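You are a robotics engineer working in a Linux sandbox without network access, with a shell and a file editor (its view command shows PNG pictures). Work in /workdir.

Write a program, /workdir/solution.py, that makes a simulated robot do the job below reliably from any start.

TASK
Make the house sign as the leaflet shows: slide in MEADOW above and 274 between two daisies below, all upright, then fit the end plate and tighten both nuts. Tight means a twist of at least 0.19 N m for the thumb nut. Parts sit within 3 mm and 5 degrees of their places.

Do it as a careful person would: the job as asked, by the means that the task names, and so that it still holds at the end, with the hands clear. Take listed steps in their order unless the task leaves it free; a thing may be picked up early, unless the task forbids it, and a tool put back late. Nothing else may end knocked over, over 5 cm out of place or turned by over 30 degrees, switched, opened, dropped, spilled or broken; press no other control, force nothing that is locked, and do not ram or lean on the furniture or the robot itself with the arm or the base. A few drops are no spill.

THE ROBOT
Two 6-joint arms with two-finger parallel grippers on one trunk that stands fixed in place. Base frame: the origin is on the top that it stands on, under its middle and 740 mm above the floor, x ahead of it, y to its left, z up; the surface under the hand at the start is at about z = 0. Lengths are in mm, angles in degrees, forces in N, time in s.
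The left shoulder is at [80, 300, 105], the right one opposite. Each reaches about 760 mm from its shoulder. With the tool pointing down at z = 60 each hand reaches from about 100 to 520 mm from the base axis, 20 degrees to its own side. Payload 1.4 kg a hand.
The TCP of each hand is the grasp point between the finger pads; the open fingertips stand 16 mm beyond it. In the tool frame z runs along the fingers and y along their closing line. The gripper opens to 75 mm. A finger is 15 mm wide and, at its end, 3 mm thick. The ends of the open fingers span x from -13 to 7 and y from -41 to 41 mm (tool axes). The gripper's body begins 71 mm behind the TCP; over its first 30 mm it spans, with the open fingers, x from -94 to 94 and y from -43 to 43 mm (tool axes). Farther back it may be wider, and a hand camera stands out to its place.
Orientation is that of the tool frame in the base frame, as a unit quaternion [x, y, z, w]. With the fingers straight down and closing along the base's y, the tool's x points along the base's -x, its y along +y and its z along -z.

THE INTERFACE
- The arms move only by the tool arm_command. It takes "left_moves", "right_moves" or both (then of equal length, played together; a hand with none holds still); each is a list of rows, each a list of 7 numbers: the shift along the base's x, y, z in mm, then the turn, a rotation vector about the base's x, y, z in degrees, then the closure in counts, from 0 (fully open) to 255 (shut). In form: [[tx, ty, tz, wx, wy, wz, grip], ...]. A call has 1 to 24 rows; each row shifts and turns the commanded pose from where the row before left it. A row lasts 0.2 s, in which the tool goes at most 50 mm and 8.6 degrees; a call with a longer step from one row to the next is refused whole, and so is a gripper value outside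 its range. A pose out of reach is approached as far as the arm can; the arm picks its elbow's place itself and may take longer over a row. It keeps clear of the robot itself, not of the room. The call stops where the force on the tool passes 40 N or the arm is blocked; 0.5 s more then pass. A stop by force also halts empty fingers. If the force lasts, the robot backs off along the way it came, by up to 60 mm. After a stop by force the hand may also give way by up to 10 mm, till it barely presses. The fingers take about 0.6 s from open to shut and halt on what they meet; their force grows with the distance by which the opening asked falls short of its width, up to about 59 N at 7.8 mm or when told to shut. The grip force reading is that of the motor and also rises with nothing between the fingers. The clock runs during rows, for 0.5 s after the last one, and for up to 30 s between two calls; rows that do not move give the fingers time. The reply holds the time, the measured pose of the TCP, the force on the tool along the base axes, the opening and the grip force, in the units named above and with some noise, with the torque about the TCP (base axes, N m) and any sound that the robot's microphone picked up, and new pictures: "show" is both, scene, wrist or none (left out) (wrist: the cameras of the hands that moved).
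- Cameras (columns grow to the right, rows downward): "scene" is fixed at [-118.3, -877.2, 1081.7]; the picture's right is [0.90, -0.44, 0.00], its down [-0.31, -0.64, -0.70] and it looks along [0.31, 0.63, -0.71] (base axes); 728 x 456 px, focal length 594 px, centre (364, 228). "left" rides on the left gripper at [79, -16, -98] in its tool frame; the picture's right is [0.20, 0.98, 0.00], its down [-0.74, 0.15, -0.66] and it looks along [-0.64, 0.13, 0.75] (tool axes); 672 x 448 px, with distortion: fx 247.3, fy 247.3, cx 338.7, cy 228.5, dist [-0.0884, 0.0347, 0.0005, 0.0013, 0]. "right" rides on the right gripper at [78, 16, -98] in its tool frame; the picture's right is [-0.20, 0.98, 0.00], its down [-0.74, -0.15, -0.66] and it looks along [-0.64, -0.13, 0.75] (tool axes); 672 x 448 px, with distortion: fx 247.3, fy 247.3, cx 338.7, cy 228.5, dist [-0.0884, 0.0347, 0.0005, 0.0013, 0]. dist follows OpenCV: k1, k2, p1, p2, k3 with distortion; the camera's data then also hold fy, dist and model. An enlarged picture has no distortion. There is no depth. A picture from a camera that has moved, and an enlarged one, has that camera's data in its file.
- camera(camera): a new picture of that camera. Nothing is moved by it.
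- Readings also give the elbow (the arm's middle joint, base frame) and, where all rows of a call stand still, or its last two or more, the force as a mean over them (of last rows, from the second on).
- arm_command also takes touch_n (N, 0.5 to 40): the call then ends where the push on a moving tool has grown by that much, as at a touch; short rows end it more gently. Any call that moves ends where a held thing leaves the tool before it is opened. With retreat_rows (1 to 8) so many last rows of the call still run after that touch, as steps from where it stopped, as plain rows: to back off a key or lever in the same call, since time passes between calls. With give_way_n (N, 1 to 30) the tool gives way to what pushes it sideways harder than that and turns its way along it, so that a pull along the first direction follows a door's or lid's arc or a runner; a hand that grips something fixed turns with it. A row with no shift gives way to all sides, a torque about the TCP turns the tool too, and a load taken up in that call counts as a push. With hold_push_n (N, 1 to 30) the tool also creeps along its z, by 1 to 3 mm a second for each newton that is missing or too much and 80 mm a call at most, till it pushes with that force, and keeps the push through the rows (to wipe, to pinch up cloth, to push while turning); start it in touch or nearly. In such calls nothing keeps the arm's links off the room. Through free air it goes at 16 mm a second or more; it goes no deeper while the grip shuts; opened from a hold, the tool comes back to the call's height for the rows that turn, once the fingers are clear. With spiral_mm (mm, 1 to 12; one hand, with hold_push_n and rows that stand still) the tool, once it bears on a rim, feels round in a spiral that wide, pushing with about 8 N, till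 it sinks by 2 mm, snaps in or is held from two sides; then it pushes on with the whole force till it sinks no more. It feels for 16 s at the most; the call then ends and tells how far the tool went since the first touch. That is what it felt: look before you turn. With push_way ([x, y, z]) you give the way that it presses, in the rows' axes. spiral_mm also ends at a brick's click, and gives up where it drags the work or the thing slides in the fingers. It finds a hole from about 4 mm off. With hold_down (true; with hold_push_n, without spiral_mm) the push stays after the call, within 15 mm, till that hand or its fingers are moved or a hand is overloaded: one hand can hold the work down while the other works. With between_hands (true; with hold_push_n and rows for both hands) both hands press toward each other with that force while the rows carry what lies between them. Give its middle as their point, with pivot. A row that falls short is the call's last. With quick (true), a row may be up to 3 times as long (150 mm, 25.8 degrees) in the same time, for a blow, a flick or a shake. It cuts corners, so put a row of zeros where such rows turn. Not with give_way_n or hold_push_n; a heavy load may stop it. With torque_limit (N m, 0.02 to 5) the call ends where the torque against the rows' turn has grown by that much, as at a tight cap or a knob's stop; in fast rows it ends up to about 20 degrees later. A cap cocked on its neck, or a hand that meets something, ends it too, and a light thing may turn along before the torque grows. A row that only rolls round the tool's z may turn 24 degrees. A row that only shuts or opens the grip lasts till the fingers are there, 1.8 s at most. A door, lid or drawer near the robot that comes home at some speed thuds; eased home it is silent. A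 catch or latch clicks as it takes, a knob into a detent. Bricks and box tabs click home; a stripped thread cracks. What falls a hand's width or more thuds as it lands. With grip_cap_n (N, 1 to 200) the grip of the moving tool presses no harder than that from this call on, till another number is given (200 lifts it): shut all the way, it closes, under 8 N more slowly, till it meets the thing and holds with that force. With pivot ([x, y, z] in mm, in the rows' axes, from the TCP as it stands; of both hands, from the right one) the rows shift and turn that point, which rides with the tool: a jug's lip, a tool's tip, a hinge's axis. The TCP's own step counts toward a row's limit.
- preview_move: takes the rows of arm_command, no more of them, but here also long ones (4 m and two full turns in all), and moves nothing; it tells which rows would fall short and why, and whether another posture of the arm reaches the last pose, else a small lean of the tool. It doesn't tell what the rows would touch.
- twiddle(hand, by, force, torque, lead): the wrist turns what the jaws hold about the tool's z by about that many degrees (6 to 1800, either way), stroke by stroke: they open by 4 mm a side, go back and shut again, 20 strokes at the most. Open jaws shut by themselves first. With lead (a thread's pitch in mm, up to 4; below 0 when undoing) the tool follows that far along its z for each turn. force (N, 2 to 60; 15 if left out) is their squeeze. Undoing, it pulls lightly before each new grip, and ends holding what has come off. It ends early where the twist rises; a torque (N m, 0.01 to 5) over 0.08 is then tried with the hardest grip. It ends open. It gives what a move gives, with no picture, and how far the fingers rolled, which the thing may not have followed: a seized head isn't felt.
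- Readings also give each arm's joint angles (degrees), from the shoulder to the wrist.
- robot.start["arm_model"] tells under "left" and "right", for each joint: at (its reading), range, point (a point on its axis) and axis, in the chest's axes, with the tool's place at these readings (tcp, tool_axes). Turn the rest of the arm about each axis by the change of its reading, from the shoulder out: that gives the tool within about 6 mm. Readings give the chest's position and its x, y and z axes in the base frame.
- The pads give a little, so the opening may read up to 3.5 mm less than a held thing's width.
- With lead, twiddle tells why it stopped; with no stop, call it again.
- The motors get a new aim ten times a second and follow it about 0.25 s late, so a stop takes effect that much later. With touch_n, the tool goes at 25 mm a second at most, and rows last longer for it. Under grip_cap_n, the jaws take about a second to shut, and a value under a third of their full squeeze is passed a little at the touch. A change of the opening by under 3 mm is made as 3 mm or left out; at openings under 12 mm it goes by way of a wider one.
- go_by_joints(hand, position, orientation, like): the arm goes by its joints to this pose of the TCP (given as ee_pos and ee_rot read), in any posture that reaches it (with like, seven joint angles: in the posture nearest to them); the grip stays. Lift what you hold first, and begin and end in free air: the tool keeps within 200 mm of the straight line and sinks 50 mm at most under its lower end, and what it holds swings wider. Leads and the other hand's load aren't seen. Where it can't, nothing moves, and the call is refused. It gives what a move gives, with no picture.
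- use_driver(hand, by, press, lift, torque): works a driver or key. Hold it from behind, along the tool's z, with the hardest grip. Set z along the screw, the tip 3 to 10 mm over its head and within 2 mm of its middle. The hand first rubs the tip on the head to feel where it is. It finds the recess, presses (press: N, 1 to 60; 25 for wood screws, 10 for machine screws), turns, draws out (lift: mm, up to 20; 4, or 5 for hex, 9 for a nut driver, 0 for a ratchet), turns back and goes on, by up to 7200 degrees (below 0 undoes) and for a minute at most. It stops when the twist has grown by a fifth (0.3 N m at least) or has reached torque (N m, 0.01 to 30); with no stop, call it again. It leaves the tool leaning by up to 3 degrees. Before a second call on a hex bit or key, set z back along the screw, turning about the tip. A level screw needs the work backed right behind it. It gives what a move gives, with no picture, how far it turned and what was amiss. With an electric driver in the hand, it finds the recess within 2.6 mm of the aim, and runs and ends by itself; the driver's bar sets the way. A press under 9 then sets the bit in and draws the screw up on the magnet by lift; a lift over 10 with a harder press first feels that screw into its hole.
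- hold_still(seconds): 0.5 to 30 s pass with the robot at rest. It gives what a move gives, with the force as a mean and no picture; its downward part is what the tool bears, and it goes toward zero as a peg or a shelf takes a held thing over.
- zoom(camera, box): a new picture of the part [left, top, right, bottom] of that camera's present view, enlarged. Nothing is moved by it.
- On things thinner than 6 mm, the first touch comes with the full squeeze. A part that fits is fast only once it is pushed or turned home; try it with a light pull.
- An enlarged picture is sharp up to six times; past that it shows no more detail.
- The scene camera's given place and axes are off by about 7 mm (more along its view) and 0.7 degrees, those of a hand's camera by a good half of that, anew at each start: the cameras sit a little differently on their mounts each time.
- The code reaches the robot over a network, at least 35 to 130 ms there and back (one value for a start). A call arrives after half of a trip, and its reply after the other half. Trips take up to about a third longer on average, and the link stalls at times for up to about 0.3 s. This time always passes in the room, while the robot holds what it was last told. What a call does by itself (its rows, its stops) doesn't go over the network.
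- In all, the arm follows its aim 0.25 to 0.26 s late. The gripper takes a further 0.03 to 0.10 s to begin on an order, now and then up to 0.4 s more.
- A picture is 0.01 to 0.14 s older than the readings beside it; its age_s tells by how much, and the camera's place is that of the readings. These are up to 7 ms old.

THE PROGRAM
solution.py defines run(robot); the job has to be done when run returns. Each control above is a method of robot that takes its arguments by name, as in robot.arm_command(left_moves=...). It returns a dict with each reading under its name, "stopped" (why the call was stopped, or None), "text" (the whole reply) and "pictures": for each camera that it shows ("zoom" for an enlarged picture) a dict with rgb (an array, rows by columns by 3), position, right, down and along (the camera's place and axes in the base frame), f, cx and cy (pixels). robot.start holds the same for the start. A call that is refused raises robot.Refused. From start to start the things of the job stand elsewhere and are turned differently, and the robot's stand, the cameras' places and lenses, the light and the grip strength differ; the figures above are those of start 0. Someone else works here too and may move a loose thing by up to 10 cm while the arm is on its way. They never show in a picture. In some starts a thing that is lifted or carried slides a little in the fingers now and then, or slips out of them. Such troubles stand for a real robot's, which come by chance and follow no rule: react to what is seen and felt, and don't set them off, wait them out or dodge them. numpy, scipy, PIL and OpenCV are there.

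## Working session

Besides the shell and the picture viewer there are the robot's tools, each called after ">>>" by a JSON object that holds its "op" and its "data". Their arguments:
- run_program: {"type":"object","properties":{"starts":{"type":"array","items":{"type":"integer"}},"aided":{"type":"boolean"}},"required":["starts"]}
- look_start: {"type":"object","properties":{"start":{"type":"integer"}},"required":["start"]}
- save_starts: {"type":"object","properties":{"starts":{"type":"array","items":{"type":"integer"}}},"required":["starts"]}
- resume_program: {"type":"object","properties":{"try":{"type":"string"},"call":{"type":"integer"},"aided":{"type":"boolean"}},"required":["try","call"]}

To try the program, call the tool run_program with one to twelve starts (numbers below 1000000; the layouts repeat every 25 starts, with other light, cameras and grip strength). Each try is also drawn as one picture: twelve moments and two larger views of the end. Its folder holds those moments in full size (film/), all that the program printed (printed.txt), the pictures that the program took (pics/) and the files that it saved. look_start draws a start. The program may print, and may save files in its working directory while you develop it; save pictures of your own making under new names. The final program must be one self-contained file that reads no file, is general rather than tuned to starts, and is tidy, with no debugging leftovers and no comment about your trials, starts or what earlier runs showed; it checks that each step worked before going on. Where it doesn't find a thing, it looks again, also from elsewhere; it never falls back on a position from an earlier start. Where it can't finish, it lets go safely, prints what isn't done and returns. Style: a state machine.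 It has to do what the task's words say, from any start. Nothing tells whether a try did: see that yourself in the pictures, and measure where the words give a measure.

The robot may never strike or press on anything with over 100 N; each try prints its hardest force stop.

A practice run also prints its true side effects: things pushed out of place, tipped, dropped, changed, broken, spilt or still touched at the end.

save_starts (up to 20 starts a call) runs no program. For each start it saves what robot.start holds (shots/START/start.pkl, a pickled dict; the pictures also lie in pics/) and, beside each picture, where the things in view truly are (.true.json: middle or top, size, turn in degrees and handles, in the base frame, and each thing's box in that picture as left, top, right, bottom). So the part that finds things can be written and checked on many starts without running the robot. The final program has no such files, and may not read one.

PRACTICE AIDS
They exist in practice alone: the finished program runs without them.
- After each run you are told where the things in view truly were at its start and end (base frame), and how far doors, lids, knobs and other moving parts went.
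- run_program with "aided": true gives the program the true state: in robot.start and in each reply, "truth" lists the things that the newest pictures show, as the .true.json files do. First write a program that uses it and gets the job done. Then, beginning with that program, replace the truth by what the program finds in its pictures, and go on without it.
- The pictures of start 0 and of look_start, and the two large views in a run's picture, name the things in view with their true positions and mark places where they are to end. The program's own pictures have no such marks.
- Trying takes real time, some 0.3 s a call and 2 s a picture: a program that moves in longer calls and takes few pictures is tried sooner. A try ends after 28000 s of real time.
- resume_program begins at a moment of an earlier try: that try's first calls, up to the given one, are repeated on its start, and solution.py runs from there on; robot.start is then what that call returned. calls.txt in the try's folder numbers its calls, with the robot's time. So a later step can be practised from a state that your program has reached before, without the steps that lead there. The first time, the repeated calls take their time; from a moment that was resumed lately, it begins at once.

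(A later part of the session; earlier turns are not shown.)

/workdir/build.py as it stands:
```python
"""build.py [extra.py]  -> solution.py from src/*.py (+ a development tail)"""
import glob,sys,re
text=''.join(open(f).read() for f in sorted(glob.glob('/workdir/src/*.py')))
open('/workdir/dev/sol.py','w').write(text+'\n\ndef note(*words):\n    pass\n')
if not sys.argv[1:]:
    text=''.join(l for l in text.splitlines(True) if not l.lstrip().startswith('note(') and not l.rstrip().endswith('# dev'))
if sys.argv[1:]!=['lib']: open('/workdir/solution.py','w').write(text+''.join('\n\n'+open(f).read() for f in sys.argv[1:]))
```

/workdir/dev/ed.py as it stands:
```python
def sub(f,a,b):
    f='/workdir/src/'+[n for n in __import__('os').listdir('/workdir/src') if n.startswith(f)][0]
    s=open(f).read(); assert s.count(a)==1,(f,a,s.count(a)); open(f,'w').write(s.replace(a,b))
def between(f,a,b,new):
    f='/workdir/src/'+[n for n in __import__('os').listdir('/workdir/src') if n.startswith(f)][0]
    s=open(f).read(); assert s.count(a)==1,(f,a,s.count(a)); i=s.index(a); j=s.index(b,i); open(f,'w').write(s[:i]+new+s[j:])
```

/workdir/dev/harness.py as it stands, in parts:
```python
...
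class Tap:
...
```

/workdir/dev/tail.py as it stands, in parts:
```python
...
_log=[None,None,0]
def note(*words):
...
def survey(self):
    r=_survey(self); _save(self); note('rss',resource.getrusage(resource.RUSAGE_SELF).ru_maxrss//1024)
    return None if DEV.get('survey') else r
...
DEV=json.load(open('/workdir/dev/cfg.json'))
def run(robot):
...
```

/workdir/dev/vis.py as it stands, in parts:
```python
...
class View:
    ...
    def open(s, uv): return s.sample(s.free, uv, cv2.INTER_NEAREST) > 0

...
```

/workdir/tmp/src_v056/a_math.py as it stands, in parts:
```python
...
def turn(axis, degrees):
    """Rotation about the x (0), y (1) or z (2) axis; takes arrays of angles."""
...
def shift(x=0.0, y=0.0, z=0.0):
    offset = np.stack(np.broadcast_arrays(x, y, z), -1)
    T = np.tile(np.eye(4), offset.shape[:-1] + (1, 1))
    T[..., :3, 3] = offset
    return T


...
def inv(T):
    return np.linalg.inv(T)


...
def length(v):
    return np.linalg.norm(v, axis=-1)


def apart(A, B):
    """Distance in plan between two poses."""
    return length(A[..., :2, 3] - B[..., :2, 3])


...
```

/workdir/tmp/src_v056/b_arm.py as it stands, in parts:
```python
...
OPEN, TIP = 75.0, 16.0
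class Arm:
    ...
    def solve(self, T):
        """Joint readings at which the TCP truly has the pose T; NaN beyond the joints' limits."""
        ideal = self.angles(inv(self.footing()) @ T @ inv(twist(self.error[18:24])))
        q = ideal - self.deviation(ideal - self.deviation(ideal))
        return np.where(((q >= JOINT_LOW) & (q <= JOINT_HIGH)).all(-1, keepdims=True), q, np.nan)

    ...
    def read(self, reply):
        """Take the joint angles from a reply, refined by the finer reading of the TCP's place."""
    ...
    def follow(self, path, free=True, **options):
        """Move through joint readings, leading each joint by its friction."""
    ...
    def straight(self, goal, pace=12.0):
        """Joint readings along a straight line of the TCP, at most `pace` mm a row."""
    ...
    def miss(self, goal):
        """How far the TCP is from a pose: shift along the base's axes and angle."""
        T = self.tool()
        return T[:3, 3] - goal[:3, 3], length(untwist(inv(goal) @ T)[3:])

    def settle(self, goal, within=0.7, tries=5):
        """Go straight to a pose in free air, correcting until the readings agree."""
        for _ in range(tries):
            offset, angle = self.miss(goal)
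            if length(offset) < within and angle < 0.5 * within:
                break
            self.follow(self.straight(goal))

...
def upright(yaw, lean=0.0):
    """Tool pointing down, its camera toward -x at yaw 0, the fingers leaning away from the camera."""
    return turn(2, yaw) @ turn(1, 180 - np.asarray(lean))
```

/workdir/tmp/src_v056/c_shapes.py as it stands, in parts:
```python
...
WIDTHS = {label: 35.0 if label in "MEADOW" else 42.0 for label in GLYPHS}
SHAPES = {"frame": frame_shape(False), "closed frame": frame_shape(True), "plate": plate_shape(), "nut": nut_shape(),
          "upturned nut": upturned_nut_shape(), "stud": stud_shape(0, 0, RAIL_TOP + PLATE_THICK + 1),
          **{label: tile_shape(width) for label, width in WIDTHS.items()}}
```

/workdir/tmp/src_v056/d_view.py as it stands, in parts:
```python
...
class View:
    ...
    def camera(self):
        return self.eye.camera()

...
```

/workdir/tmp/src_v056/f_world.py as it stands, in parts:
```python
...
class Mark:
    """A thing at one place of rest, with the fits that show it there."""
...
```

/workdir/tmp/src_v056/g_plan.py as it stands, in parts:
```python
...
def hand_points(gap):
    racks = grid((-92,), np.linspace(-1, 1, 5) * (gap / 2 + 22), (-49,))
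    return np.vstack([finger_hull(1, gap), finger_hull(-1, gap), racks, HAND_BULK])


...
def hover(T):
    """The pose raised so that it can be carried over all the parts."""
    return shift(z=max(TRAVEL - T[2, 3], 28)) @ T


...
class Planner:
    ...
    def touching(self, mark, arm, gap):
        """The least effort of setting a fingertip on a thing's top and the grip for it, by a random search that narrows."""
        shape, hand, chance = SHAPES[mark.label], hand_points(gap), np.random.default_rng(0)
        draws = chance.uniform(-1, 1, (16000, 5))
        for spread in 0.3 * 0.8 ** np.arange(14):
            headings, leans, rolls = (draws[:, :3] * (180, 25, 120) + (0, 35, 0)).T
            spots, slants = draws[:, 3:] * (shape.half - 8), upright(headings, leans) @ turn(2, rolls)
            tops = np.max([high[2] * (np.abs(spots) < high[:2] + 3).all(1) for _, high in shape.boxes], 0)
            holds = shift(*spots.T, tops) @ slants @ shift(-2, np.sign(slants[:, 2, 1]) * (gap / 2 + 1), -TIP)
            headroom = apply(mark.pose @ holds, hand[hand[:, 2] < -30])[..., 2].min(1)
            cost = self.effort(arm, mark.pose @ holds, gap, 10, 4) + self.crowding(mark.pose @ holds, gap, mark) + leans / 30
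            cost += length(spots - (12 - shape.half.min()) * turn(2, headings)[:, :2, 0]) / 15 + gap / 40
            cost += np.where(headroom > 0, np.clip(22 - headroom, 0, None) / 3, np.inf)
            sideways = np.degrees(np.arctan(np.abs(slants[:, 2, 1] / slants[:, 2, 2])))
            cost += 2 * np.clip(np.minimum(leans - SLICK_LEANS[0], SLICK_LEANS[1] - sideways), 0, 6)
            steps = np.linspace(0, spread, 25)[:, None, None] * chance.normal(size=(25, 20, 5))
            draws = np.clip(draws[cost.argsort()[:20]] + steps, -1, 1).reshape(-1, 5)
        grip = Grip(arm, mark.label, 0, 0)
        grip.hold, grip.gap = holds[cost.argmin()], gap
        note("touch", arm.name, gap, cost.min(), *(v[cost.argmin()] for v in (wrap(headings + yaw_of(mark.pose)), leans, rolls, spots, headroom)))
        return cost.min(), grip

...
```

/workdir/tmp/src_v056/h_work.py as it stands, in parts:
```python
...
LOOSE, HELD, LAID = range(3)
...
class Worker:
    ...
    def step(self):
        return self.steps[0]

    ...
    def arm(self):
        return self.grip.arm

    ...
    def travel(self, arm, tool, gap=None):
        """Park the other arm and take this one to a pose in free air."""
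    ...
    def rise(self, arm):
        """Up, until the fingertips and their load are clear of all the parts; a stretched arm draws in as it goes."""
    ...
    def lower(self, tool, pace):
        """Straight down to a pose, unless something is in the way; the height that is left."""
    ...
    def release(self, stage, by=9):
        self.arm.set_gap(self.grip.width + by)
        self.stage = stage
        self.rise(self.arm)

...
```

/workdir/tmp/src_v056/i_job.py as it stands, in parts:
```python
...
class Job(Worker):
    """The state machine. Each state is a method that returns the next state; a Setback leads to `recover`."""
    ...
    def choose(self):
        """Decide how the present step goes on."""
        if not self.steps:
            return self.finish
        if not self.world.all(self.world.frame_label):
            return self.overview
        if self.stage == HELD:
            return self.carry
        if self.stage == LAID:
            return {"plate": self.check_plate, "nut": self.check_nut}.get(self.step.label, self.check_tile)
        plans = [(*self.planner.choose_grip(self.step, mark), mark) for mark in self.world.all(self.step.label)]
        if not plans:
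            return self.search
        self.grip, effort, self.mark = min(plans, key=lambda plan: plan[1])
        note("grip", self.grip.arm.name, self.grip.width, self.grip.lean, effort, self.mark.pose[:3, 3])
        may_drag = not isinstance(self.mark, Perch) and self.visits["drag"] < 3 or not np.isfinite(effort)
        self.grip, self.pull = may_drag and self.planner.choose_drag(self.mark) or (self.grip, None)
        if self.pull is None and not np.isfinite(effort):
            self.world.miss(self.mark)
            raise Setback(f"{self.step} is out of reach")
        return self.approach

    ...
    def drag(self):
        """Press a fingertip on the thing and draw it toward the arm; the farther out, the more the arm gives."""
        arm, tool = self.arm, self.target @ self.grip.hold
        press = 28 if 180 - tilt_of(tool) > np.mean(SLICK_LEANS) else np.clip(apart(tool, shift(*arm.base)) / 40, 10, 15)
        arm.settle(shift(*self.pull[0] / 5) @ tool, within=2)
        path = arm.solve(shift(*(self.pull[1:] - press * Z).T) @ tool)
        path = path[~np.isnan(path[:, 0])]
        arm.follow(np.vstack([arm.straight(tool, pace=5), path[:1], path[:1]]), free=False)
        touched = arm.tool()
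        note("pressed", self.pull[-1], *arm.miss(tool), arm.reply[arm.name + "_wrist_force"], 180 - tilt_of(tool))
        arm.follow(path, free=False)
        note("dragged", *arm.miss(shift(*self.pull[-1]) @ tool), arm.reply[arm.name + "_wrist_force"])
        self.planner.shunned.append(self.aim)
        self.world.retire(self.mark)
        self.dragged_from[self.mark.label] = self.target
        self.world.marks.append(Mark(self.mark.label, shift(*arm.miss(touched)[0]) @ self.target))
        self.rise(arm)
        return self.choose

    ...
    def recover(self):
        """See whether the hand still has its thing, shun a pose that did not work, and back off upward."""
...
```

```bash
cd /workdir; cat > dev/x60.py <<'E'
def experiment(job):
    W=job.world; arm=W.arms[0]; R=job.robot
    def where():
        for cam in ('left','scene'):
            t=[t for t in R.camera(camera=cam)['truth'] if t['name']=='number two tile']
            if t: return np.array(t[0]['centre'][:2],float)
    def tool_at(p,heading,lean,roll,gap):
        s=upright(heading,lean)@turn(2,roll)
        return shift(*p,8)@s@shift(-2,np.sign(s[2,1])*(gap/2+1),-TIP)
    def drag(p,h,lean,roll,gap,press,pull):
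        tool=tool_at(p,h,lean,roll,gap)
        job.travel(arm,shift(35,0,45)@tool,gap)
        arm.settle(shift(7,0,10)@tool,within=2,tries=2)
        path=arm.solve(shift(*np.linspace(0,(*pull,0),16).T)@shift(z=-press)@tool)
        arm.follow(np.vstack([arm.straight(tool,pace=5),path[:1],path[:1]]),free=False)
        a=arm.miss(tool); ta=arm.tool()@inv(tool)@shift(*p,8); fa=arm.reply['left_wrist_force']
        arm.follow(path,free=False)
        b=arm.miss(shift(*pull)@tool); went=((arm.tool()@inv(tool)@shift(*p,8))-ta)[:3,3]; fb=arm.reply['left_wrist_force']
        job.rise(arm)
        return a,b,went,fa,fb
    p=where(); home=np.array([166,317.])
    for gap,h,lean,roll,press,spot in DEV['trials']:
        try:
            a,b,went,fa,fb=drag(p+(spot,0),h,lean,roll,gap,press,(50,0))
            n=where()
            note('TRIAL',gap,h,lean,roll,press,spot,'from',p,'moved',n-p,'finger',went,'pressed',a[0],fa,'end',b[1],fb)
            p=n
            if p[0]-home[0]>10:
                back=home-p
                drag(p+(6,0),180,25,90,14,8,back+8*back/length(back)); p=where()
        except (Setback,R.Refused) as e:
            note('TRIAL',gap,h,lean,roll,press,spot,'fail',e); job.rise(arm); p=where()
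E
python - <<'E'
import json
T=[(14,165,25,90,10,9),(14,165,19,120,10,9),(14,165,19,120,10,0),(14,165,21,110,10,9),(14,165,22.5,100,10,9),(14,195,25,-90,10,9),(14,195,19,-120,10,9),(14,195,21,-110,10,9),(14,195,22.5,-100,10,9),
(14,165,25,90,10,0),(14,165,25,90,14,9),(14,165,25,90,7,9),(14,165,19,120,14,9),(14,165,19,120,7,9),(14,165,30,60,10,9),(14,165,19,90,10,9),(14,165,15,100,10,9),(14,165,15,120,10,9)]
json.dump(dict(state='060_start544/state_321.pkl',trials=T),open('/workdir/dev/cfg.json','w'))
E
python build.py dev/tail.py dev/x60.py
```

```text
(no output)
```

>>> {"op": "resume_program", "data": {"try": "060_start544", "call": 321, "aided": true}}

```text
start 544: the program ran to its end; ended at 846 s after 197 calls; force stops 0; side effects: none; picture: runs/061_start544/film.png
truly, at the start (base frame, mm): slate sign frame middle [337.0, 324.0, 19.0], turned -89.0 degrees; letter m tile middle [233.0, -109.0, 4.0], turned 141.0 degrees; letter e tile middle [566.0, 607.0, 4.0], turned 0.0 degrees; letter a tile middle [101.0, 534.0, 4.0], turned -11.0 degrees; letter d tile middle [293.0, 42.0, 4.0], turned -84.0 degrees; letter o tile middle [232.0, 589.0, 4.0], turned 85.0 degrees; letter w tile middle [115.0, 133.0, 4.0], turned -145.0 degrees; daisy tile middle [191.0, 401.0, 4.0], turned -144.0 degrees; number two tile middle [152.0, 317.0, 4.0], turned -176.0 degrees; number seven tile middle [509.0, 681.0, 4.0], turned 79.0 degrees; number four tile middle [583.0, 53.0, 4.0], turned 158.0 degrees; daisy tile middle [362.0, -46.0, 4.0], turned 34.0 degrees; end plate middle [479.0, 310.0, 10.0], turned 1.0 degrees; thumb nut middle [495.0, 455.0, 7.0], turned 13.0 degrees; thumb nut middle [472.0, 200.0, 7.0], turned -6.0 degrees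; sun picture tile middle [368.0, -267.0, 5.0], turned 2.0 degrees
truly, at the end (base frame, mm): slate sign frame middle [337.0, 324.0, 19.0], turned -89.0 degrees; letter m tile middle [369.0, 413.0, 18.0], turned -89.0 degrees; letter e tile middle [369.0, 378.0, 18.0], turned -89.0 degrees; letter a tile middle [370.0, 343.0, 18.0], turned -89.0 degrees; letter d tile middle [371.0, 309.0, 18.0], turned -89.0 degrees; letter o tile middle [371.0, 274.0, 18.0], turned -89.0 degrees; letter w tile middle [372.0, 239.0, 18.0], turned -89.0 degrees; daisy tile middle [305.0, 252.0, 18.0], turned -90.0 degrees; number two tile middle [173.0, 313.0, 4.0], turned -171.0 degrees; number seven tile middle [509.0, 681.0, 4.0], turned 79.0 degrees; number four tile middle [583.0, 53.0, 4.0], turned 158.0 degrees; daisy tile middle [362.0, -46.0, 4.0], turned 34.0 degrees; end plate middle [479.0, 310.0, 10.0], turned 1.0 degrees; thumb nut middle [495.0, 455.0, 7.0], turned 13.0 degrees; thumb nut middle [472.0, 200.0, 7.0], turned -6.0 degrees; pennant picture tile middle [274.0, -455.0, 5.0], turned -94.0 degrees
```

```bash
cd /workdir; grep TRIAL runs/061_start544/log.txt | cut -c1-220
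```

```text
TRIAL 14 165 25 90 10 9 from [152. 317.] moved [3. 0.] finger [40.5 -0.4 -7.2] pressed [ 1.3 -0.3  0.7] [4.3, 0.5, 11.2] end 1.93 [-1.9, 0.3, 0.4]
TRIAL 14 165 19 120 10 9 from [155. 317.] moved [4. 0.] finger [35.6 -1.1 -5.6] pressed [ 2.5 -0.5  0.6] [3.0, 0.2, 12.0] end 2.65 [-2.5, 0.1, 0.4]
TRIAL 14 165 19 120 10 0 from [159. 317.] moved [21. -1.] finger [23.7 -2.1  0.6] pressed [ 2.9 -0.1  1.2] [2.8, 0.5, 12.9] end 5.64 [-3.0, -0.3, 4.0]
TRIAL 14 165 21 110 10 9 from [174. 315.] moved [ 4. -1.] finger [32.4 -1.5 -3.9] pressed [ 0.8 -0.   0.8] [2.3, 0.0, 10.5] end 3.88 [-3.9, 0.5, 1.2]
TRIAL 14 165 22.50 100 10 9 from [174. 314.] moved [6. 0.] finger [34.9 -1.2 -5.7] pressed [ 1.9 -0.1  0.7] [2.3, 1.4, 10.5] end 3.08 [-4.2, 0.2, 1.4]
TRIAL 14 195 25 -90 10 9 from [173. 314.] moved [29. -1.] finger [30.2  1.   0.3] pressed [1.  0.2 0.2] [2.5, -0.1, 8.8] end 4.53 [-2.3, 0.0, 3.6]
TRIAL 14 195 19 -120 10 9 from [173. 312.] moved [4. 0.] finger [29.2  1.3 -4.1] pressed [2.  0.2 1.1] [1.3, -0.3, 10.8] end 4.13 [-3.8, -0.8, 1.7]
TRIAL 14 195 21 -110 10 9 from [172. 313.] moved [4. 1.] finger [34.9  1.5 -4.9] pressed [1.2 0.7 0.9] [2.0, 0.2, 10.7] end 3.12 [-3.2, -0.1, 1.7]
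TRIAL 14 195 22.50 -100 10 9 from [176. 314.] moved [3. 0.] finger [34.3  0.6 -6. ] pressed [2.1 1.  0.6] [3.2, 0.0, 11.4] end 3.01 [-3.3, 0.3, 0.2]
TRIAL 14 165 25 90 10 0 from [174. 314.] moved [28. -1.] finger [28.8 -1.7 -0.2] pressed [ 1.2 -0.4  0.6] [2.0, 0.4, 10.2] end 4.61 [-2.8, 0.4, 3.6]
TRIAL 14 165 25 90 14 9 from [170. 311.] moved [8. 0.] finger [30.6 -0.8 -6.5] pressed [ 1.2 -0.1 -0.1] [4.2, 0.4, 14.9] end 4.01 [-3.9, -0.3, 2.0]
TRIAL 14 165 25 90 7 9 from [172. 311.] moved [32.  1.] finger [33.5 -1.2  0.2] pressed [ 0.4 -0.2  0.7] [1.9, -0.4, 7.7] end 3.98 [-3.6, -0.3, 3.1]
TRIAL 14 165 19 120 14 9 from [173. 311.] moved [2. 0.] finger [23.4 -2.3 -4.5] pressed [ 2.5 -0.1  0.3] [3.2, 0.3, 17.5] end 5.31 [-2.6, 0.4, 3.9]
TRIAL 14 165 19 120 7 9 from [175. 311.] moved [5. 1.] finger [31.9 -1.2 -1.7] pressed [ 1.7 -0.4  1.1] [2.3, 0.5, 9.0] end 3.57 [-4.7, 0.4, 1.3]
TRIAL 14 165 30 60 10 9 from [173. 313.] moved [25. -2.] finger [26.5 -2.5 -0. ] pressed [1.8 0.2 1.3] [3.5, -0.6, 11.0] end 5.17 [-2.6, -0.4, 4.2]
TRIAL 14 165 19 90 10 9 from [174. 311.] moved [19. -1.] finger [35.  -1.8 -5.3] pressed [1.8 0.4 0.4] [0.4, 0.8, 11.4] end 2.95 [-1.4, 0.7, 1.2]
TRIAL 14 165 15 100 10 9 from [175. 311.] moved [ 8. -1.] finger [33.3 -1.6 -6.6] pressed [2.3 0.  0.4] [1.3, 1.0, 12.9] end 2.75 [-2.1, 0.8, 1.3]
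TRIAL 14 165 15 120 10 9 from [174. 312.] moved [6. 0.] finger [30.1 -1.8 -5.7] pressed [2.2 0.1 0.8] [1.1, 0.4, 11.6] end 3.98 [-4.2, 0.0, 1.1]
```

```bash
cd /workdir; python - <<'E'
import glob,re,numpy as np
num=lambda s:[float(x) for x in re.findall(r'-?\d+\.?\d*',s)]
for f in sorted(glob.glob('runs/05[45]_start*/log.txt')):
    L=open(f).read().split('\n')
    for i,l in enumerate(L):
        if l.startswith('-- drag'):
            lab=l.split()[2]
            g0=[x for x in L[:i] if x.startswith('grip')][-1]; p0=np.array(num(g0.split('[')[1])[:2])
            pr=[x for x in L[i:i+3] if x.startswith('pressed')]; dr=[x for x in L[i:i+3] if x.startswith('dragged')]
            if not pr or not dr: continue
            t=[x for x in L[max(0,i-9):i] if x.startswith('touch')]
            if not t: continue
            best=min(t,key=lambda x:float(x.split()[3])); b=num(best)
            # last grip line before the next drag/grasp
            j=next((k for k in range(i+1,len(L)) if L[k].startswith(('-- drag','-- grasp'))),len(L))
            g1=[x for x in L[i:j] if x.startswith('grip')]
            p1=np.array(num(g1[-1].split('[')[1])[:2]) if g1 else p0*np.nan
            P=num(pr[0]); D=num(dr[0])
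            print(f.split('/')[1][4:],f'{lab:5s}',p0.round(),'gap',int(b[0]),'lean',round(b[3]),'roll',round(b[4]),'spot',round(np.hypot(*b[5:7])),'pull',round(np.hypot(*P[:2])),'moved',np.round(np.linalg.norm(p1-p0)),'z0',P[5],'z1',D[2],'F',P[9],D[6])
E
```

```text
start262 O     [744. 141.] gap 14 lean 48 roll -83 spot 5 pull 60 moved 56.0 z0 2.1 z1 2.1 F 2.1 2.4
start262 7     [ 724. -306.] gap 75 lean 50 roll -99 spot 19 pull 160 moved 134.0 z0 2.1 z1 1.2 F 2.1 3.2
start262 7     [ 718. -172.] gap 14 lean 49 roll 76 spot 9 pull 140 moved 129.0 z0 2.5 z1 1.8 F 3.1 0.4
start262 4     [ 138. -212.] gap 14 lean 10 roll -119 spot 9 pull 40 moved 13.0 z0 1.2 z1 1.8 F 13.1 6.3
start262 4     [ 133. -206.] gap 14 lean 10 roll -120 spot 9 pull 40 moved 7.0 z0 1.1 z1 1.7 F 15.7 8.2
start262 4     [ 133. -203.] gap 14 lean 10 roll -116 spot 9 pull 40 moved 7.0 z0 0.7 z1 1.5 F 15.8 10.3
start262 daisy [760.  15.] gap 14 lean 57 roll -89 spot 9 pull 200 moved 196.0 z0 1.8 z1 2.1 F 3.0 1.8
start287 O     [747. 140.] gap 14 lean 48 roll -83 spot 5 pull 140 moved 131.0 z0 1.2 z1 2.3 F 1.4 2.3
start287 7     [ 728. -305.] gap 75 lean 50 roll -114 spot 19 pull 220 moved 3.0 z0 9.6 z1 7.9 F 3.9 4.1
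start287 7     [ 732. -307.] gap 75 lean 52 roll -116 spot 20 pull 140 moved 3.0 z0 4.6 z1 6.8 F 3.8 3.6
start287 7     [ 730. -304.] gap 75 lean 55 roll 46 spot 11 pull 180 moved 166.0 z0 4.2 z1 4.8 F 0.5 2.9
start287 daisy [762.  14.] gap 14 lean 57 roll -90 spot 9 pull 140 moved 135.0 z0 1.0 z1 3.6 F 1.1 1.3
start287 plate [571. -52.] gap 14 lean 19 roll -85 spot 13 pull 200 moved 2.0 z0 1.2 z1 -13.3 F 2.0 -0.9
start287 plate [570. -53.] gap 14 lean 26 roll -33 spot 13 pull 200 moved 6.0 z0 3.1 z1 -13.9 F 6.0 0.0
start287 plate [565. -55.] gap 14 lean 15 roll 92 spot 13 pull 220 moved 6.0 z0 1.6 z1 -14.4 F 2.8 -0.6
start312 O     [745. 146.] gap 14 lean 48 roll -80 spot 6 pull 60 moved 37.0 z0 2.3 z1 2.4 F 1.5 2.7
start312 O     [708. 146.] gap 14 lean 33 roll -103 spot 6 pull 100 moved 78.0 z0 2.0 z1 2.3 F 2.6 0.9
start312 O     [630. 158.] gap 14 lean 16 roll -113 spot 5 pull 80 moved 70.0 z0 1.8 z1 2.0 F 3.9 2.1
start337 O     [744. 143.] gap 14 lean 49 roll -79 spot 6 pull 60 moved 54.0 z0 2.1 z1 2.4 F 3.5 3.1
start337 O     [707. 144.] gap 14 lean 32 roll 106 spot 5 pull 100 moved 78.0 z0 3.2 z1 3.5 F 4.6 1.6
start337 7     [ 725. -304.] gap 75 lean 49 roll -113 spot 21 pull 140 moved 119.0 z0 3.9 z1 2.4 F 2.7 2.7
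start337 7     [ 715. -185.] gap 14 lean 49 roll 75 spot 9 pull 140 moved 131.0 z0 0.8 z1 -1.6 F 1.8 2.0
start337 daisy [760.  15.] gap 14 lean 57 roll -90 spot 9 pull 140 moved 133.0 z0 1.2 z1 1.3 F 1.2 0.7
start337 daisy [648.  57.] gap 14 lean 26 roll 99 spot 9 pull 80 moved 75.0 z0 2.9 z1 3.4 F 3.5 2.0
start362 O     [746. 141.] gap 14 lean 48 roll -81 spot 5 pull 60 moved 55.0 z0 1.5 z1 2.2 F 2.1 0.9
start362 7     [ 724. -304.] gap 75 lean 49 roll -110 spot 23 pull 140 moved 2.0 z0 3.6 z1 -3.1 F 1.8 1.8
start362 7     [ 726. -306.] gap 75 lean 50 roll -112 spot 21 pull 100 moved 86.0 z0 8.4 z1 8.1 F 1.5 2.0
start362 7     [ 734. -220.] gap 14 lean 48 roll -98 spot 15 pull 40 moved 30.0 z0 3.7 z1 3.6 F 1.8 2.3
start362 7     [ 726. -191.] gap 14 lean 50 roll 71 spot 9 pull 140 moved 115.0 z0 1.4 z1 1.9 F 1.5 2.7
start362 7     [ 640. -114.] gap 14 lean 25 roll -107 spot 9 pull 40 moved 9.0 z0 4.3 z1 4.1 F 1.8 0.1
start362 7     [ 633. -120.] gap 14 lean 25 roll 96 spot 9 pull 80 moved 60.0 z0 2.7 z1 4.3 F 4.1 2.2
start362 4     [ 138. -212.] gap 14 lean 10 roll -120 spot 9 pull 40 moved 16.0 z0 1.7 z1 1.7 F 13.3 6.2
start362 daisy [761.  14.] gap 14 lean 57 roll -91 spot 9 pull 140 moved 133.0 z0 0.0 z1 2.2 F 2.7 0.6
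start262 O     [744. 142.] gap 14 lean 48 roll -81 spot 5 pull 60 moved 35.0 z0 2.2 z1 2.3 F 1.2 1.2
start262 O     [709. 143.] gap 14 lean 33 roll -103 spot 5 pull 100 moved 97.0 z0 2.0 z1 2.1 F 0.8 2.0
start262 7     [ 724. -304.] gap 75 lean 50 roll -110 spot 21 pull 40 moved 28.0 z0 1.5 z1 1.7 F 2.4 1.6
start262 7     [ 724. -276.] gap 14 lean 38 roll -116 spot 16 pull 200 moved 6.0 z0 3.2 z1 -5.0 F 0.7 1.3
start262 7     [ 734. -283.] gap 75 lean 55 roll -95 spot 21 pull 40 moved 31.0 z0 1.9 z1 2.0 F 1.8 2.9
start262 7     [ 735. -251.] gap 75 lean 57 roll 57 spot 11 pull 220 moved 175.0 z0 3.5 z1 -5.8 F 1.6 1.3
start262 daisy [759.  14.] gap 14 lean 57 roll 88 spot 9 pull 140 moved 132.0 z0 1.3 z1 2.0 F 2.2 1.8
start312 O     [745. 147.] gap 14 lean 48 roll -84 spot 5 pull 60 moved 55.0 z0 1.7 z1 2.2 F 1.4 2.0
start312 7     [ 728. -298.] gap 75 lean 48 roll -108 spot 21 pull 220 moved 202.0 z0 1.6 z1 1.0 F 2.8 1.2
start312 7     [ 661. -107.] gap 14 lean 30 roll -109 spot 9 pull 100 moved 92.0 z0 3.6 z1 4.5 F 3.1 2.2
start312 daisy [760.  19.] gap 14 lean 57 roll -90 spot 9 pull 140 moved 133.0 z0 1.4 z1 2.4 F 1.0 2.2
start387 O     [744. 141.] gap 14 lean 48 roll -80 spot 5 pull 60 moved 54.0 z0 1.2 z1 2.6 F 2.8 2.1
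start387 7     [ 725. -302.] gap 75 lean 49 roll -106 spot 23 pull 40 moved 28.0 z0 3.3 z1 2.8 F 1.8 2.7
start387 7     [ 730. -275.] gap 75 lean 57 roll 57 spot 12 pull 200 moved 187.0 z0 0.4 z1 -1.2 F 1.7 1.7
start387 daisy [761.  14.] gap 14 lean 57 roll 90 spot 10 pull 140 moved 131.0 z0 1.8 z1 3.7 F 1.1 1.2
start412 O     [744. 140.] gap 14 lean 48 roll -82 spot 5 pull 60 moved 53.0 z0 2.3 z1 3.1 F 1.9 1.3
start412 7     [ 723. -306.] gap 75 lean 50 roll -111 spot 21 pull 40 moved 30.0 z0 2.2 z1 1.3 F 0.4 2.2
start412 7     [ 726. -277.] gap 75 lean 50 roll -95 spot 17 pull 40 moved 24.0 z0 2.0 z1 1.4 F 2.4 2.5
start412 7     [ 727. -253.] gap 14 lean 37 roll -119 spot 15 pull 220 moved 10.0 z0 2.7 z1 -3.7 F 1.5 1.5
start412 7     [ 749. -258.] gap 75 lean 58 roll 59 spot 15 pull 200 moved 190.0 z0 3.1 z1 3.4 F 2.8 2.7
start412 daisy [758.  13.] gap 14 lean 57 roll -90 spot 9 pull 140 moved 133.0 z0 1.4 z1 3.8 F 1.1 1.0
start437 O     [742. 142.] gap 14 lean 48 roll -82 spot 6 pull 60 moved 55.0 z0 1.4 z1 2.9 F 2.9 0.7
start437 7     [ 724. -302.] gap 75 lean 49 roll -105 spot 23 pull 80 moved 4.0 z0 3.6 z1 -4.5 F 2.9 0.5
start437 7     [ 733. -301.] gap 75 lean 54 roll -99 spot 22 pull 140 moved 128.0 z0 3.6 z1 3.1 F 1.8 2.4
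start437 7     [ 724. -174.] gap 14 lean 49 roll 77 spot 9 pull 140 moved 121.0 z0 2.0 z1 1.2 F 1.3 2.2
start437 7     [ 624. -105.] gap 14 lean 23 roll -109 spot 9 pull 80 moved 3.0 z0 4.1 z1 -3.1 F 4.0 0.6
start437 7     [ 623. -103.] gap 14 lean 26 roll -85 spot 9 pull 140 moved 123.0 z0 2.6 z1 3.8 F 2.6 2.5
start437 daisy [758.  16.] gap 14 lean 57 roll -90 spot 9 pull 140 moved 133.0 z0 0.1 z1 3.5 F 2.2 0.9
```

```bash
cd /workdir; python - <<'E'
import sys; sys.path.insert(0,'dev')
from ed import *
sub('g_','''        """The least effort of setting a fingertip on a thing's top and the grip for it, by a random search that narrows."""
        shape, hand, chance = SHAPES[mark.label], hand_points(gap), np.random.default_rng(0)
''','''        """The least effort of setting a fingertip on a thing's top and the grip for it, by a random search that narrows.

        Far off, the near side of the top saves reach; close by, where the arm presses harder, its middle holds best."""
        shape, hand, chance = SHAPES[mark.label], hand_points(gap), np.random.default_rng(0)
        off_centre = (12 - shape.half.min()) * (apart(mark.pose, shift(*arm.base)) > 450)
''')
sub('g_','''cost += length(spots - (12 - shape.half.min()) * turn(2, headings)[:, :2, 0]) / 15 + gap / 40''','''cost += length(spots - off_centre * turn(2, headings)[:, :2, 0]) / 15 + gap / 40''')
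sub('i_','''        may_drag = not isinstance(self.mark, Perch) and self.visits["drag"] < 3 or not np.isfinite(effort)
''','''        drags_left = 2 + effort / 6 + self.visits["recover"] - self.visits["drag"]
        may_drag = not isinstance(self.mark, Perch) and drags_left > 0 or not np.isfinite(effort)
''')
sub('i_','''np.clip(apart(tool, shift(*arm.base)) / 40, 10, 15)''','''np.clip(apart(tool, shift(*arm.base)) / 40, 8, 15)''')
sub('i_','''        note("dragged", *arm.miss(shift(*self.pull[-1]) @ tool), arm.reply[arm.name + "_wrist_force"])
''','''        note("dragged", *arm.miss(shift(*self.pull[-1]) @ tool), arm.reply[arm.name + "_wrist_force"])
        lag = arm.miss(shift(*self.pull[-1]) @ tool)[0] * (1, 1, 0)
        if 15 < length(lag) < 35:
            path = arm.solve(shift(*np.linspace(0, -lag, 5)[1:].T) @ arm.tool(path[-1]))
            arm.follow(np.vstack([path[~np.isnan(path[:, 0])], ]), free=False)
            note("caught up", *arm.miss(shift(*self.pull[-1]) @ tool), arm.reply[arm.name + "_wrist_force"])
''')
E
grep -n "def drag(self)" -A26 src/i_job.py
```

```text
156:    def drag(self):
157-        """Press a fingertip on the thing and draw it toward the arm; the farther out, the more the arm gives."""
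158-        arm, tool = self.arm, self.target @ self.grip.hold
159-        press = 28 if 180 - tilt_of(tool) > np.mean(SLICK_LEANS) else np.clip(apart(tool, shift(*arm.base)) / 40, 8, 15)
160-        arm.settle(shift(*self.pull[0] / 5) @ tool, within=2)
161-        path = arm.solve(shift(*(self.pull[1:] - press * Z).T) @ tool)
162-        path = path[~np.isnan(path[:, 0])]
163-        arm.follow(np.vstack([arm.straight(tool, pace=5), path[:1], path[:1]]), free=False)
164-        touched = arm.tool()
165-        note("pressed", self.pull[-1], *arm.miss(tool), arm.reply[arm.name + "_wrist_force"], 180 - tilt_of(tool))
166-        arm.follow(path, free=False)
167-        note("dragged", *arm.miss(shift(*self.pull[-1]) @ tool), arm.reply[arm.name + "_wrist_force"])
168-        lag = arm.miss(shift(*self.pull[-1]) @ tool)[0] * (1, 1, 0)
169-        if 15 < length(lag) < 35:
170-            path = arm.solve(shift(*np.linspace(0, -lag, 5)[1:].T) @ arm.tool(path[-1]))
171-            arm.follow(np.vstack([path[~np.isnan(path[:, 0])], ]), free=False)
172-            note("caught up", *arm.miss(shift(*self.pull[-1]) @ tool), arm.reply[arm.name + "_wrist_force"])
173-        self.planner.shunned.append(self.aim)
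174-        self.world.retire(self.mark)
175-        self.dragged_from[self.mark.label] = self.target
176-        self.world.marks.append(Mark(self.mark.label, shift(*arm.miss(touched)[0]) @ self.target))
177-        self.rise(arm)
178-        return self.choose
179-
180-    def tip_up(self):
181-        """Take a nut that lies upside down with the hand leaning one way, and stand it on its rim leaning the other way."""
182-        place, lower_rim = levelled(self.target), shift(z=-2.5)
```

```bash
cd /workdir; python - <<'E'
import sys; sys.path.insert(0,'dev')
from ed import *
between('i_','''        lag = arm.miss(shift(*self.pull[-1]) @ tool)[0] * (1, 1, 0)
''','''            note("caught up"''','''        lag = arm.miss(shift(*self.pull[-1]) @ tool)[0] * (1, 1, 0)
        onward = arm.solve(shift(*(self.pull[-1] - np.linspace(0, lag, 5) - press * Z).T) @ tool)
        if 15 < length(lag) < 35 and not np.isnan(onward).any():
            arm.follow(onward, free=False)
''')
sub('i_','''"""Press a fingertip on the thing and draw it toward the arm; the farther out, the more the arm gives."""''','''"""Press a fingertip on the thing and draw it along; the arm gives under the press and lags behind the pull."""''')
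E
cat > dev/x61.py <<'E'
def experiment(job):
    job.lay_tile=lambda:None; job.put_down=lambda:None
    job.run(job.choose)
E
echo '{"state":"060_start544/state_321.pkl"}' > dev/cfg.json; python build.py dev/tail.py dev/x61.py
```

```text
(no output)
```

>>> {"op": "resume_program", "data": {"try": "060_start544", "call": 321}}

```text
start 544: the program ran to its end; ended at 525 s after 18 calls; force stops 0; side effects: sign two is still touched; picture: runs/062_start544/film.png
truly, at the start (base frame, mm): slate sign frame middle [337.0, 324.0, 19.0], turned -89.0 degrees; letter m tile middle [233.0, -109.0, 4.0], turned 141.0 degrees; letter e tile middle [566.0, 607.0, 4.0], turned 0.0 degrees; letter a tile middle [101.0, 534.0, 4.0], turned -11.0 degrees; letter d tile middle [293.0, 42.0, 4.0], turned -84.0 degrees; letter o tile middle [232.0, 589.0, 4.0], turned 85.0 degrees; letter w tile middle [115.0, 133.0, 4.0], turned -145.0 degrees; daisy tile middle [191.0, 401.0, 4.0], turned -144.0 degrees; number two tile middle [152.0, 317.0, 4.0], turned -176.0 degrees; number seven tile middle [509.0, 681.0, 4.0], turned 79.0 degrees; number four tile middle [583.0, 53.0, 4.0], turned 158.0 degrees; daisy tile middle [362.0, -46.0, 4.0], turned 34.0 degrees; end plate middle [479.0, 310.0, 10.0], turned 1.0 degrees; thumb nut middle [495.0, 455.0, 7.0], turned 13.0 degrees; thumb nut middle [472.0, 200.0, 7.0], turned -6.0 degrees; sun picture tile middle [368.0, -267.0, 5.0], turned 2.0 degrees
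truly, at the end (base frame, mm): slate sign frame middle [337.0, 324.0, 19.0], turned -89.0 degrees; letter m tile middle [369.0, 413.0, 18.0], turned -89.0 degrees; letter e tile middle [369.0, 378.0, 18.0], turned -89.0 degrees; letter a tile middle [370.0, 343.0, 18.0], turned -89.0 degrees; letter d tile middle [371.0, 309.0, 18.0], turned -89.0 degrees; letter o tile middle [371.0, 274.0, 18.0], turned -89.0 degrees; letter w tile middle [372.0, 239.0, 18.0], turned -89.0 degrees; daisy tile middle [305.0, 252.0, 18.0], turned -90.0 degrees; number two tile middle [308.0, 191.0, 57.0], turned -90.0 degrees; number seven tile middle [509.0, 681.0, 4.0], turned 79.0 degrees; number four tile middle [583.0, 53.0, 4.0], turned 158.0 degrees; daisy tile middle [362.0, -46.0, 4.0], turned 34.0 degrees; end plate middle [479.0, 310.0, 10.0], turned 1.0 degrees; thumb nut middle [495.0, 455.0, 7.0], turned 13.0 degrees; thumb nut middle [472.0, 200.0, 7.0], turned -6.0 degrees; pennant picture tile middle [274.0, -455.0, 5.0], turned -94.0 degrees
```

```bash
cd /workdir; cut -c1-160 runs/062_start544/log.txt
cat > dev/x62.py <<'E'
def run(robot):
    """survey, then only fetch the tiles that lie close to an arm's foot"""
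    np.set_printoptions(precision=1,suppress=True,linewidth=160); cv2.setNumThreads(1)
    _log[0]=open('log.txt','w'); _log[1]=robot=Tap(robot)
    job=Job(robot); job.survey(); W=job.world
    near=[m.label for m in sorted(W.marks,key=lambda m:min(apart(m.pose,shift(*a.base)) for a in W.arms)) if m.label in WIDTHS and m.label!='daisy' and min(apart(m.pose,shift(*a.base)) for a in W.arms)<175]
    note('NEAR',near); steps=job.steps
    def carry():
        job.travel(job.arm,hover(job.mark.pose)@job.grip.hold); job.lower(job.target@job.grip.hold,pace=6); job.release(LOOSE)
        W.marks.append(Mark(job.step.label,job.target))
    job.carry=carry
    for label in near:
        job.steps=[s for s in steps if s.label==label][:1]; job.visits.clear()
        if job.steps: job.run(job.choose)
E
echo '{}' > dev/cfg.json; python build.py dev/tail.py dev/x62.py
```

```text
-- choose 2 #321 0s
grip left 55.00 -30 inf [146.9 320.4   0. ]
touch left 14 1.08 164.26 21.20 119.91 [-0.  0.] 45.07
touch left 75.00 2.97 -88.19 10.00 -120.00 [ 0. -0.] 56.47
touch right 14 1.55 91.76 32.66 84.74 [0.5 9. ] 44.64
touch right 75.00 3.55 111.83 48.18 85.44 [-2.6  8.6] 30.87
-- approach 2 #321 13s
measure v001 1.00/142
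at [ 0.3 -1.  -1.2  0.   0.   0.1]
-- drag 2 #324 22s
pressed [ 57.7 -16.3   0. ] [ 2.8 -0.   2.8] 0.32 [2.9, 0.2, 13.8] 21.20
dragged [-20.5   0.9   3.2] 5.20 [-2.7, 2.0, 4.6]
caught up [ 0.9 -1.4  3.1] 5.07 [-3.2, -0.4, 3.7]
-- choose 2 #330 32s
grip left 42.00 -15 0.81 [202.4 303.6   0. ]
-- approach 2 #330 33s
measure v002 1.00/142
at [ 2.7 -0.8 -1.6  0.   0.  -0.2]
-- grasp 2 #334 38s
lowered [ 0.6 -0.4  1.9] 0.14 [-0.2, -0.7, 4.8]
gap 40.90 42.00
-- carry 2 #338 43s
to True [130.9 -33.2  14.4] 0.00
-- <lambda> 2 #339 47s
```

>>> {"op": "run_program", "data": {"starts": [519,136,134,142,139], "aided": true}}

```text
start 519: the program ran to its end; ended at 246 s after 107 calls; force stops 0; side effects: none; picture: runs/063_start519/film.png
truly, at the start (base frame, mm): slate sign frame middle [337.0, 324.0, 19.0], turned -89.0 degrees; letter m tile middle [233.0, -109.0, 4.0], turned 141.0 degrees; letter e tile middle [566.0, 607.0, 4.0], turned 0.0 degrees; letter a tile middle [101.0, 534.0, 4.0], turned -11.0 degrees; letter d tile middle [293.0, 42.0, 4.0], turned -84.0 degrees; letter o tile middle [232.0, 589.0, 4.0], turned 85.0 degrees; letter w tile middle [115.0, 133.0, 4.0], turned -145.0 degrees; daisy tile middle [191.0, 401.0, 4.0], turned -144.0 degrees; number two tile middle [152.0, 317.0, 4.0], turned -176.0 degrees; number seven tile middle [509.0, 681.0, 4.0], turned 79.0 degrees; number four tile middle [583.0, 53.0, 4.0], turned 158.0 degrees; daisy tile middle [362.0, -46.0, 4.0], turned 34.0 degrees; end plate middle [479.0, 310.0, 10.0], turned 1.0 degrees; thumb nut middle [495.0, 455.0, 7.0], turned 13.0 degrees; thumb nut middle [472.0, 200.0, 7.0], turned -6.0 degrees; sun picture tile middle [368.0, -267.0, 5.0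], turned 2.0 degrees
truly, at the end (base frame, mm): slate sign frame middle [337.0, 324.0, 19.0], turned -89.0 degrees; letter m tile middle [233.0, -109.0, 4.0], turned 141.0 degrees; letter e tile middle [566.0, 607.0, 4.0], turned 0.0 degrees; letter a tile middle [101.0, 534.0, 4.0], turned -11.0 degrees; letter o tile middle [232.0, 589.0, 4.0], turned 85.0 degrees; letter w tile middle [113.0, 133.0, 4.0], turned -144.0 degrees; daisy tile middle [191.0, 401.0, 4.0], turned -144.0 degrees; number two tile middle [154.0, 259.0, 4.0], turned -174.0 degrees; number seven tile middle [509.0, 681.0, 4.0], turned 79.0 degrees; number four tile middle [583.0, 53.0, 4.0], turned 158.0 degrees; daisy tile middle [362.0, -46.0, 4.0], turned 34.0 degrees; end plate middle [479.0, 310.0, 10.0], turned 1.0 degrees; thumb nut middle [495.0, 455.0, 7.0], turned 13.0 degrees; thumb nut middle [472.0, 200.0, 7.0], turned -6.0 degrees; pennant picture tile middle [274.0, -455.0, 5.0], turned -94.0 degrees; lighthouse picture tile middle [368.0, -455.0, 5.0], turned -4.0 degrees

start 136: the program ran to its end; ended at 245 s after 113 calls; force stops 0; side effects: none; picture: runs/063_start136/film.png
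truly, at the start (base frame, mm): slate sign frame middle [337.0, 339.0, 19.0], turned -86.0 degrees; letter m tile middle [229.0, 131.0, 4.0], turned -76.0 degrees; letter e tile middle [143.0, 359.0, 4.0], turned 11.0 degrees; letter a tile middle [459.0, 660.0, 4.0], turned -39.0 degrees; letter d tile middle [155.0, 278.0, 4.0], turned 176.0 degrees; letter o tile middle [247.0, 648.0, 4.0], turned -155.0 degrees; letter w tile middle [400.0, 68.0, 4.0], turned 36.0 degrees; daisy tile middle [562.0, 613.0, 4.0], turned -112.0 degrees; number two tile middle [205.0, -62.0, 4.0], turned -68.0 degrees; number seven tile middle [459.0, 562.0, 4.0], turned -81.0 degrees; number four tile middle [627.0, -56.0, 4.0], turned 132.0 degrees; daisy tile middle [344.0, -33.0, 4.0], turned 152.0 degrees; end plate middle [477.0, 347.0, 10.0], turned -5.0 degrees; thumb nut middle [503.0, 482.0, 7.0], turned 58.0 degrees; thumb nut middle [460.0, 142.0, 7.0], turned -113.0 degrees; sun picture tile middle [368.0, -267.0, 5.0], turned 2.0 degrees
truly, at the end (base frame, mm): slate sign frame middle [337.0, 339.0, 19.0], turned -86.0 degrees; letter m tile middle [229.0, 131.0, 4.0], turned -76.0 degrees; letter e tile middle [174.0, 381.0, 4.0], turned 11.0 degrees; letter a tile middle [459.0, 660.0, 4.0], turned -39.0 degrees; letter d tile middle [177.0, 256.0, 4.0], turned 176.0 degrees; letter o tile middle [247.0, 648.0, 4.0], turned -155.0 degrees; letter w tile middle [400.0, 68.0, 4.0], turned 36.0 degrees; daisy tile middle [562.0, 613.0, 4.0], turned -112.0 degrees; number two tile middle [205.0, -62.0, 4.0], turned -68.0 degrees; number seven tile middle [459.0, 562.0, 4.0], turned -81.0 degrees; number four tile middle [627.0, -56.0, 4.0], turned 132.0 degrees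; daisy tile middle [344.0, -33.0, 4.0], turned 152.0 degrees; end plate middle [477.0, 347.0, 10.0], turned -5.0 degrees; thumb nut middle [503.0, 482.0, 7.0], turned 58.0 degrees; thumb nut middle [460.0, 142.0, 7.0], turned -113.0 degrees; pennant picture tile middle [274.0, -455.0, 5.0], turned -94.0 degrees

start 134: the program ran to its end; ended at 181 s after 90 calls; force stops 0; side effects: none; picture: runs/063_start134/film.png
truly, at the start (base frame, mm): slate sign frame middle [332.0, 210.0, 19.0], turned -92.0 degrees; letter m tile middle [392.0, -94.0, 4.0], turned 135.0 degrees; letter e tile middle [166.0, 263.0, 4.0], turned 173.0 degrees; letter a tile middle [318.0, 439.0, 4.0], turned 103.0 degrees; letter d tile middle [80.0, 73.0, 4.0], turned -170.0 degrees; letter o tile middle [226.0, 456.0, 4.0], turned -20.0 degrees; letter w tile middle [180.0, 137.0, 4.0], turned 132.0 degrees; daisy tile middle [649.0, 521.0, 4.0], turned 27.0 degrees; number two tile middle [117.0, -25.0, 4.0], turned -132.0 degrees; number seven tile middle [468.0, 464.0, 4.0], turned -119.0 degrees; number four tile middle [490.0, -67.0, 4.0], turned 70.0 degrees; daisy tile middle [249.0, -197.0, 4.0], turned -9.0 degrees; end plate middle [482.0, 227.0, 10.0], turned -3.0 degrees; thumb nut middle [393.0, 423.0, 7.0], turned -126.0 degrees; thumb nut middle [403.0, -4.0, 7.0], turned -131.0 degrees; sun picture tile middle [368.0, -367.0, 5.0], turned 2.0 degrees
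truly, at the end (base frame, mm): slate sign frame middle [332.0, 210.0, 19.0], turned -92.0 degrees; letter m tile middle [392.0, -94.0, 4.0], turned 135.0 degrees; letter e tile middle [185.0, 235.0, 4.0], turned 173.0 degrees; letter a tile middle [318.0, 439.0, 4.0], turned 103.0 degrees; letter d tile middle [80.0, 73.0, 4.0], turned -170.0 degrees; letter o tile middle [226.0, 456.0, 4.0], turned -20.0 degrees; letter w tile middle [180.0, 137.0, 4.0], turned 132.0 degrees; daisy tile middle [649.0, 521.0, 4.0], turned 27.0 degrees; number two tile middle [117.0, -25.0, 4.0], turned -132.0 degrees; number seven tile middle [468.0, 464.0, 4.0], turned -119.0 degrees; number four tile middle [490.0, -67.0, 4.0], turned 70.0 degrees; daisy tile middle [249.0, -197.0, 4.0], turned -9.0 degrees; end plate middle [482.0, 227.0, 10.0], turned -3.0 degrees; thumb nut middle [393.0, 423.0, 7.0], turned -126.0 degrees; thumb nut middle [403.0, -4.0, 7.0], turned -131.0 degrees; pennant picture tile middle [274.0, -555.0, 5.0], turned -94.0 degrees

start 142: the program ran to its end; ended at 175 s after 86 calls; force stops 0; side effects: none; picture: runs/063_start142/film.png
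truly, at the start (base frame, mm): slate sign frame middle [331.0, -8.0, 19.0], turned -88.0 degrees; letter m tile middle [175.0, -8.0, 4.0], turned 25.0 degrees; letter e tile middle [153.0, 279.0, 4.0], turned 10.0 degrees; letter a tile middle [413.0, 249.0, 4.0], turned -127.0 degrees; letter d tile middle [338.0, -421.0, 4.0], turned 160.0 degrees; letter o tile middle [296.0, 238.0, 4.0], turned -91.0 degrees; letter w tile middle [262.0, -280.0, 4.0], turned 171.0 degrees; daisy tile middle [599.0, 295.0, 4.0], turned -124.0 degrees; number two tile middle [155.0, -185.0, 4.0], turned -156.0 degrees; number seven tile middle [494.0, 193.0, 4.0], turned -97.0 degrees; number four tile middle [487.0, -408.0, 4.0], turned 180.0 degrees; daisy tile middle [363.0, -312.0, 4.0], turned -4.0 degrees; end plate middle [484.0, 17.0, 10.0], turned 1.0 degrees; thumb nut middle [486.0, 135.0, 7.0], turned -130.0 degrees; thumb nut middle [454.0, -164.0, 7.0], turned -154.0 degrees; number five tile middle [369.0, 330.0, 4.0], turned -94.0 degrees
truly, at the end (base frame, mm): slate sign frame middle [331.0, -8.0, 19.0], turned -88.0 degrees; letter m tile middle [175.0, -8.0, 4.0], turned 25.0 degrees; letter e tile middle [172.0, 255.0, 4.0], turned 10.0 degrees; letter a tile middle [413.0, 249.0, 4.0], turned -127.0 degrees; letter d tile middle [338.0, -421.0, 4.0], turned 160.0 degrees; letter o tile middle [296.0, 238.0, 4.0], turned -91.0 degrees; letter w tile middle [262.0, -280.0, 4.0], turned 171.0 degrees; daisy tile middle [599.0, 295.0, 4.0], turned -124.0 degrees; number two tile middle [157.0, -184.0, 4.0], turned -156.0 degrees; number seven tile middle [494.0, 193.0, 4.0], turned -97.0 degrees; number four tile middle [487.0, -408.0, 4.0], turned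 180.0 degrees; daisy tile middle [363.0, -312.0, 4.0], turned -4.0 degrees; end plate middle [484.0, 17.0, 10.0], turned 1.0 degrees; thumb nut middle [486.0, 135.0, 7.0], turned -130.0 degrees; thumb nut middle [454.0, -164.0, 7.0], turned -154.0 degrees; number five tile middle [369.0, 330.0, 4.0], turned -94.0 degrees

start 139: the program ran to its end; ended at 183 s after 96 calls; force stops 0; side effects: none; picture: runs/063_start139/film.png
truly, at the start (base frame, mm): slate sign frame middle [341.0, 202.0, 19.0], turned -90.0 degrees; letter m tile middle [508.0, -109.0, 4.0], turned -144.0 degrees; letter e tile middle [603.0, 579.0, 4.0], turned 44.0 degrees; letter a tile middle [473.0, 489.0, 4.0], turned 168.0 degrees; letter d tile middle [393.0, -48.0, 4.0], turned 159.0 degrees; letter o tile middle [147.0, 260.0, 4.0], turned 179.0 degrees; letter w tile middle [67.0, 138.0, 4.0], turned -147.0 degrees; daisy tile middle [197.0, 397.0, 4.0], turned 175.0 degrees; number two tile middle [193.0, -44.0, 4.0], turned 66.0 degrees; number seven tile middle [178.0, 493.0, 4.0], turned -95.0 degrees; number four tile middle [177.0, -172.0, 4.0], turned -138.0 degrees; daisy tile middle [413.0, -141.0, 4.0], turned -8.0 degrees; end plate middle [507.0, 179.0, 10.0], turned 0.0 degrees; thumb nut middle [491.0, 376.0, 7.0], turned 35.0 degrees; thumb nut middle [500.0, 45.0, 7.0], turned -84.0 degrees; sun picture tile middle [368.0, -367.0, 5.0], turned 2.0 degrees
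truly, at the end (base frame, mm): slate sign frame middle [341.0, 202.0, 19.0], turned -90.0 degrees; letter m tile middle [508.0, -109.0, 4.0], turned -144.0 degrees; letter e tile middle [603.0, 579.0, 4.0], turned 44.0 degrees; letter a tile middle [473.0, 489.0, 4.0], turned 168.0 degrees; letter d tile middle [393.0, -48.0, 4.0], turned 159.0 degrees; letter o tile middle [146.0, 261.0, 4.0], turned 180.0 degrees; letter w tile middle [65.0, 138.0, 4.0], turned -148.0 degrees; daisy tile middle [197.0, 397.0, 4.0], turned 175.0 degrees; number two tile middle [193.0, -44.0, 4.0], turned 66.0 degrees; number seven tile middle [178.0, 493.0, 4.0], turned -95.0 degrees; daisy tile middle [413.0, -141.0, 4.0], turned -8.0 degrees; end plate middle [507.0, 179.0, 10.0], turned 0.0 degrees; thumb nut middle [491.0, 376.0, 7.0], turned 35.0 degrees; thumb nut middle [500.0, 45.0, 7.0], turned -84.0 degrees; pennant picture tile middle [274.0, -555.0, 5.0], turned -94.0 degrees; goldfish picture tile middle [274.0, -461.0, 5.0], turned 177.0 degrees
```

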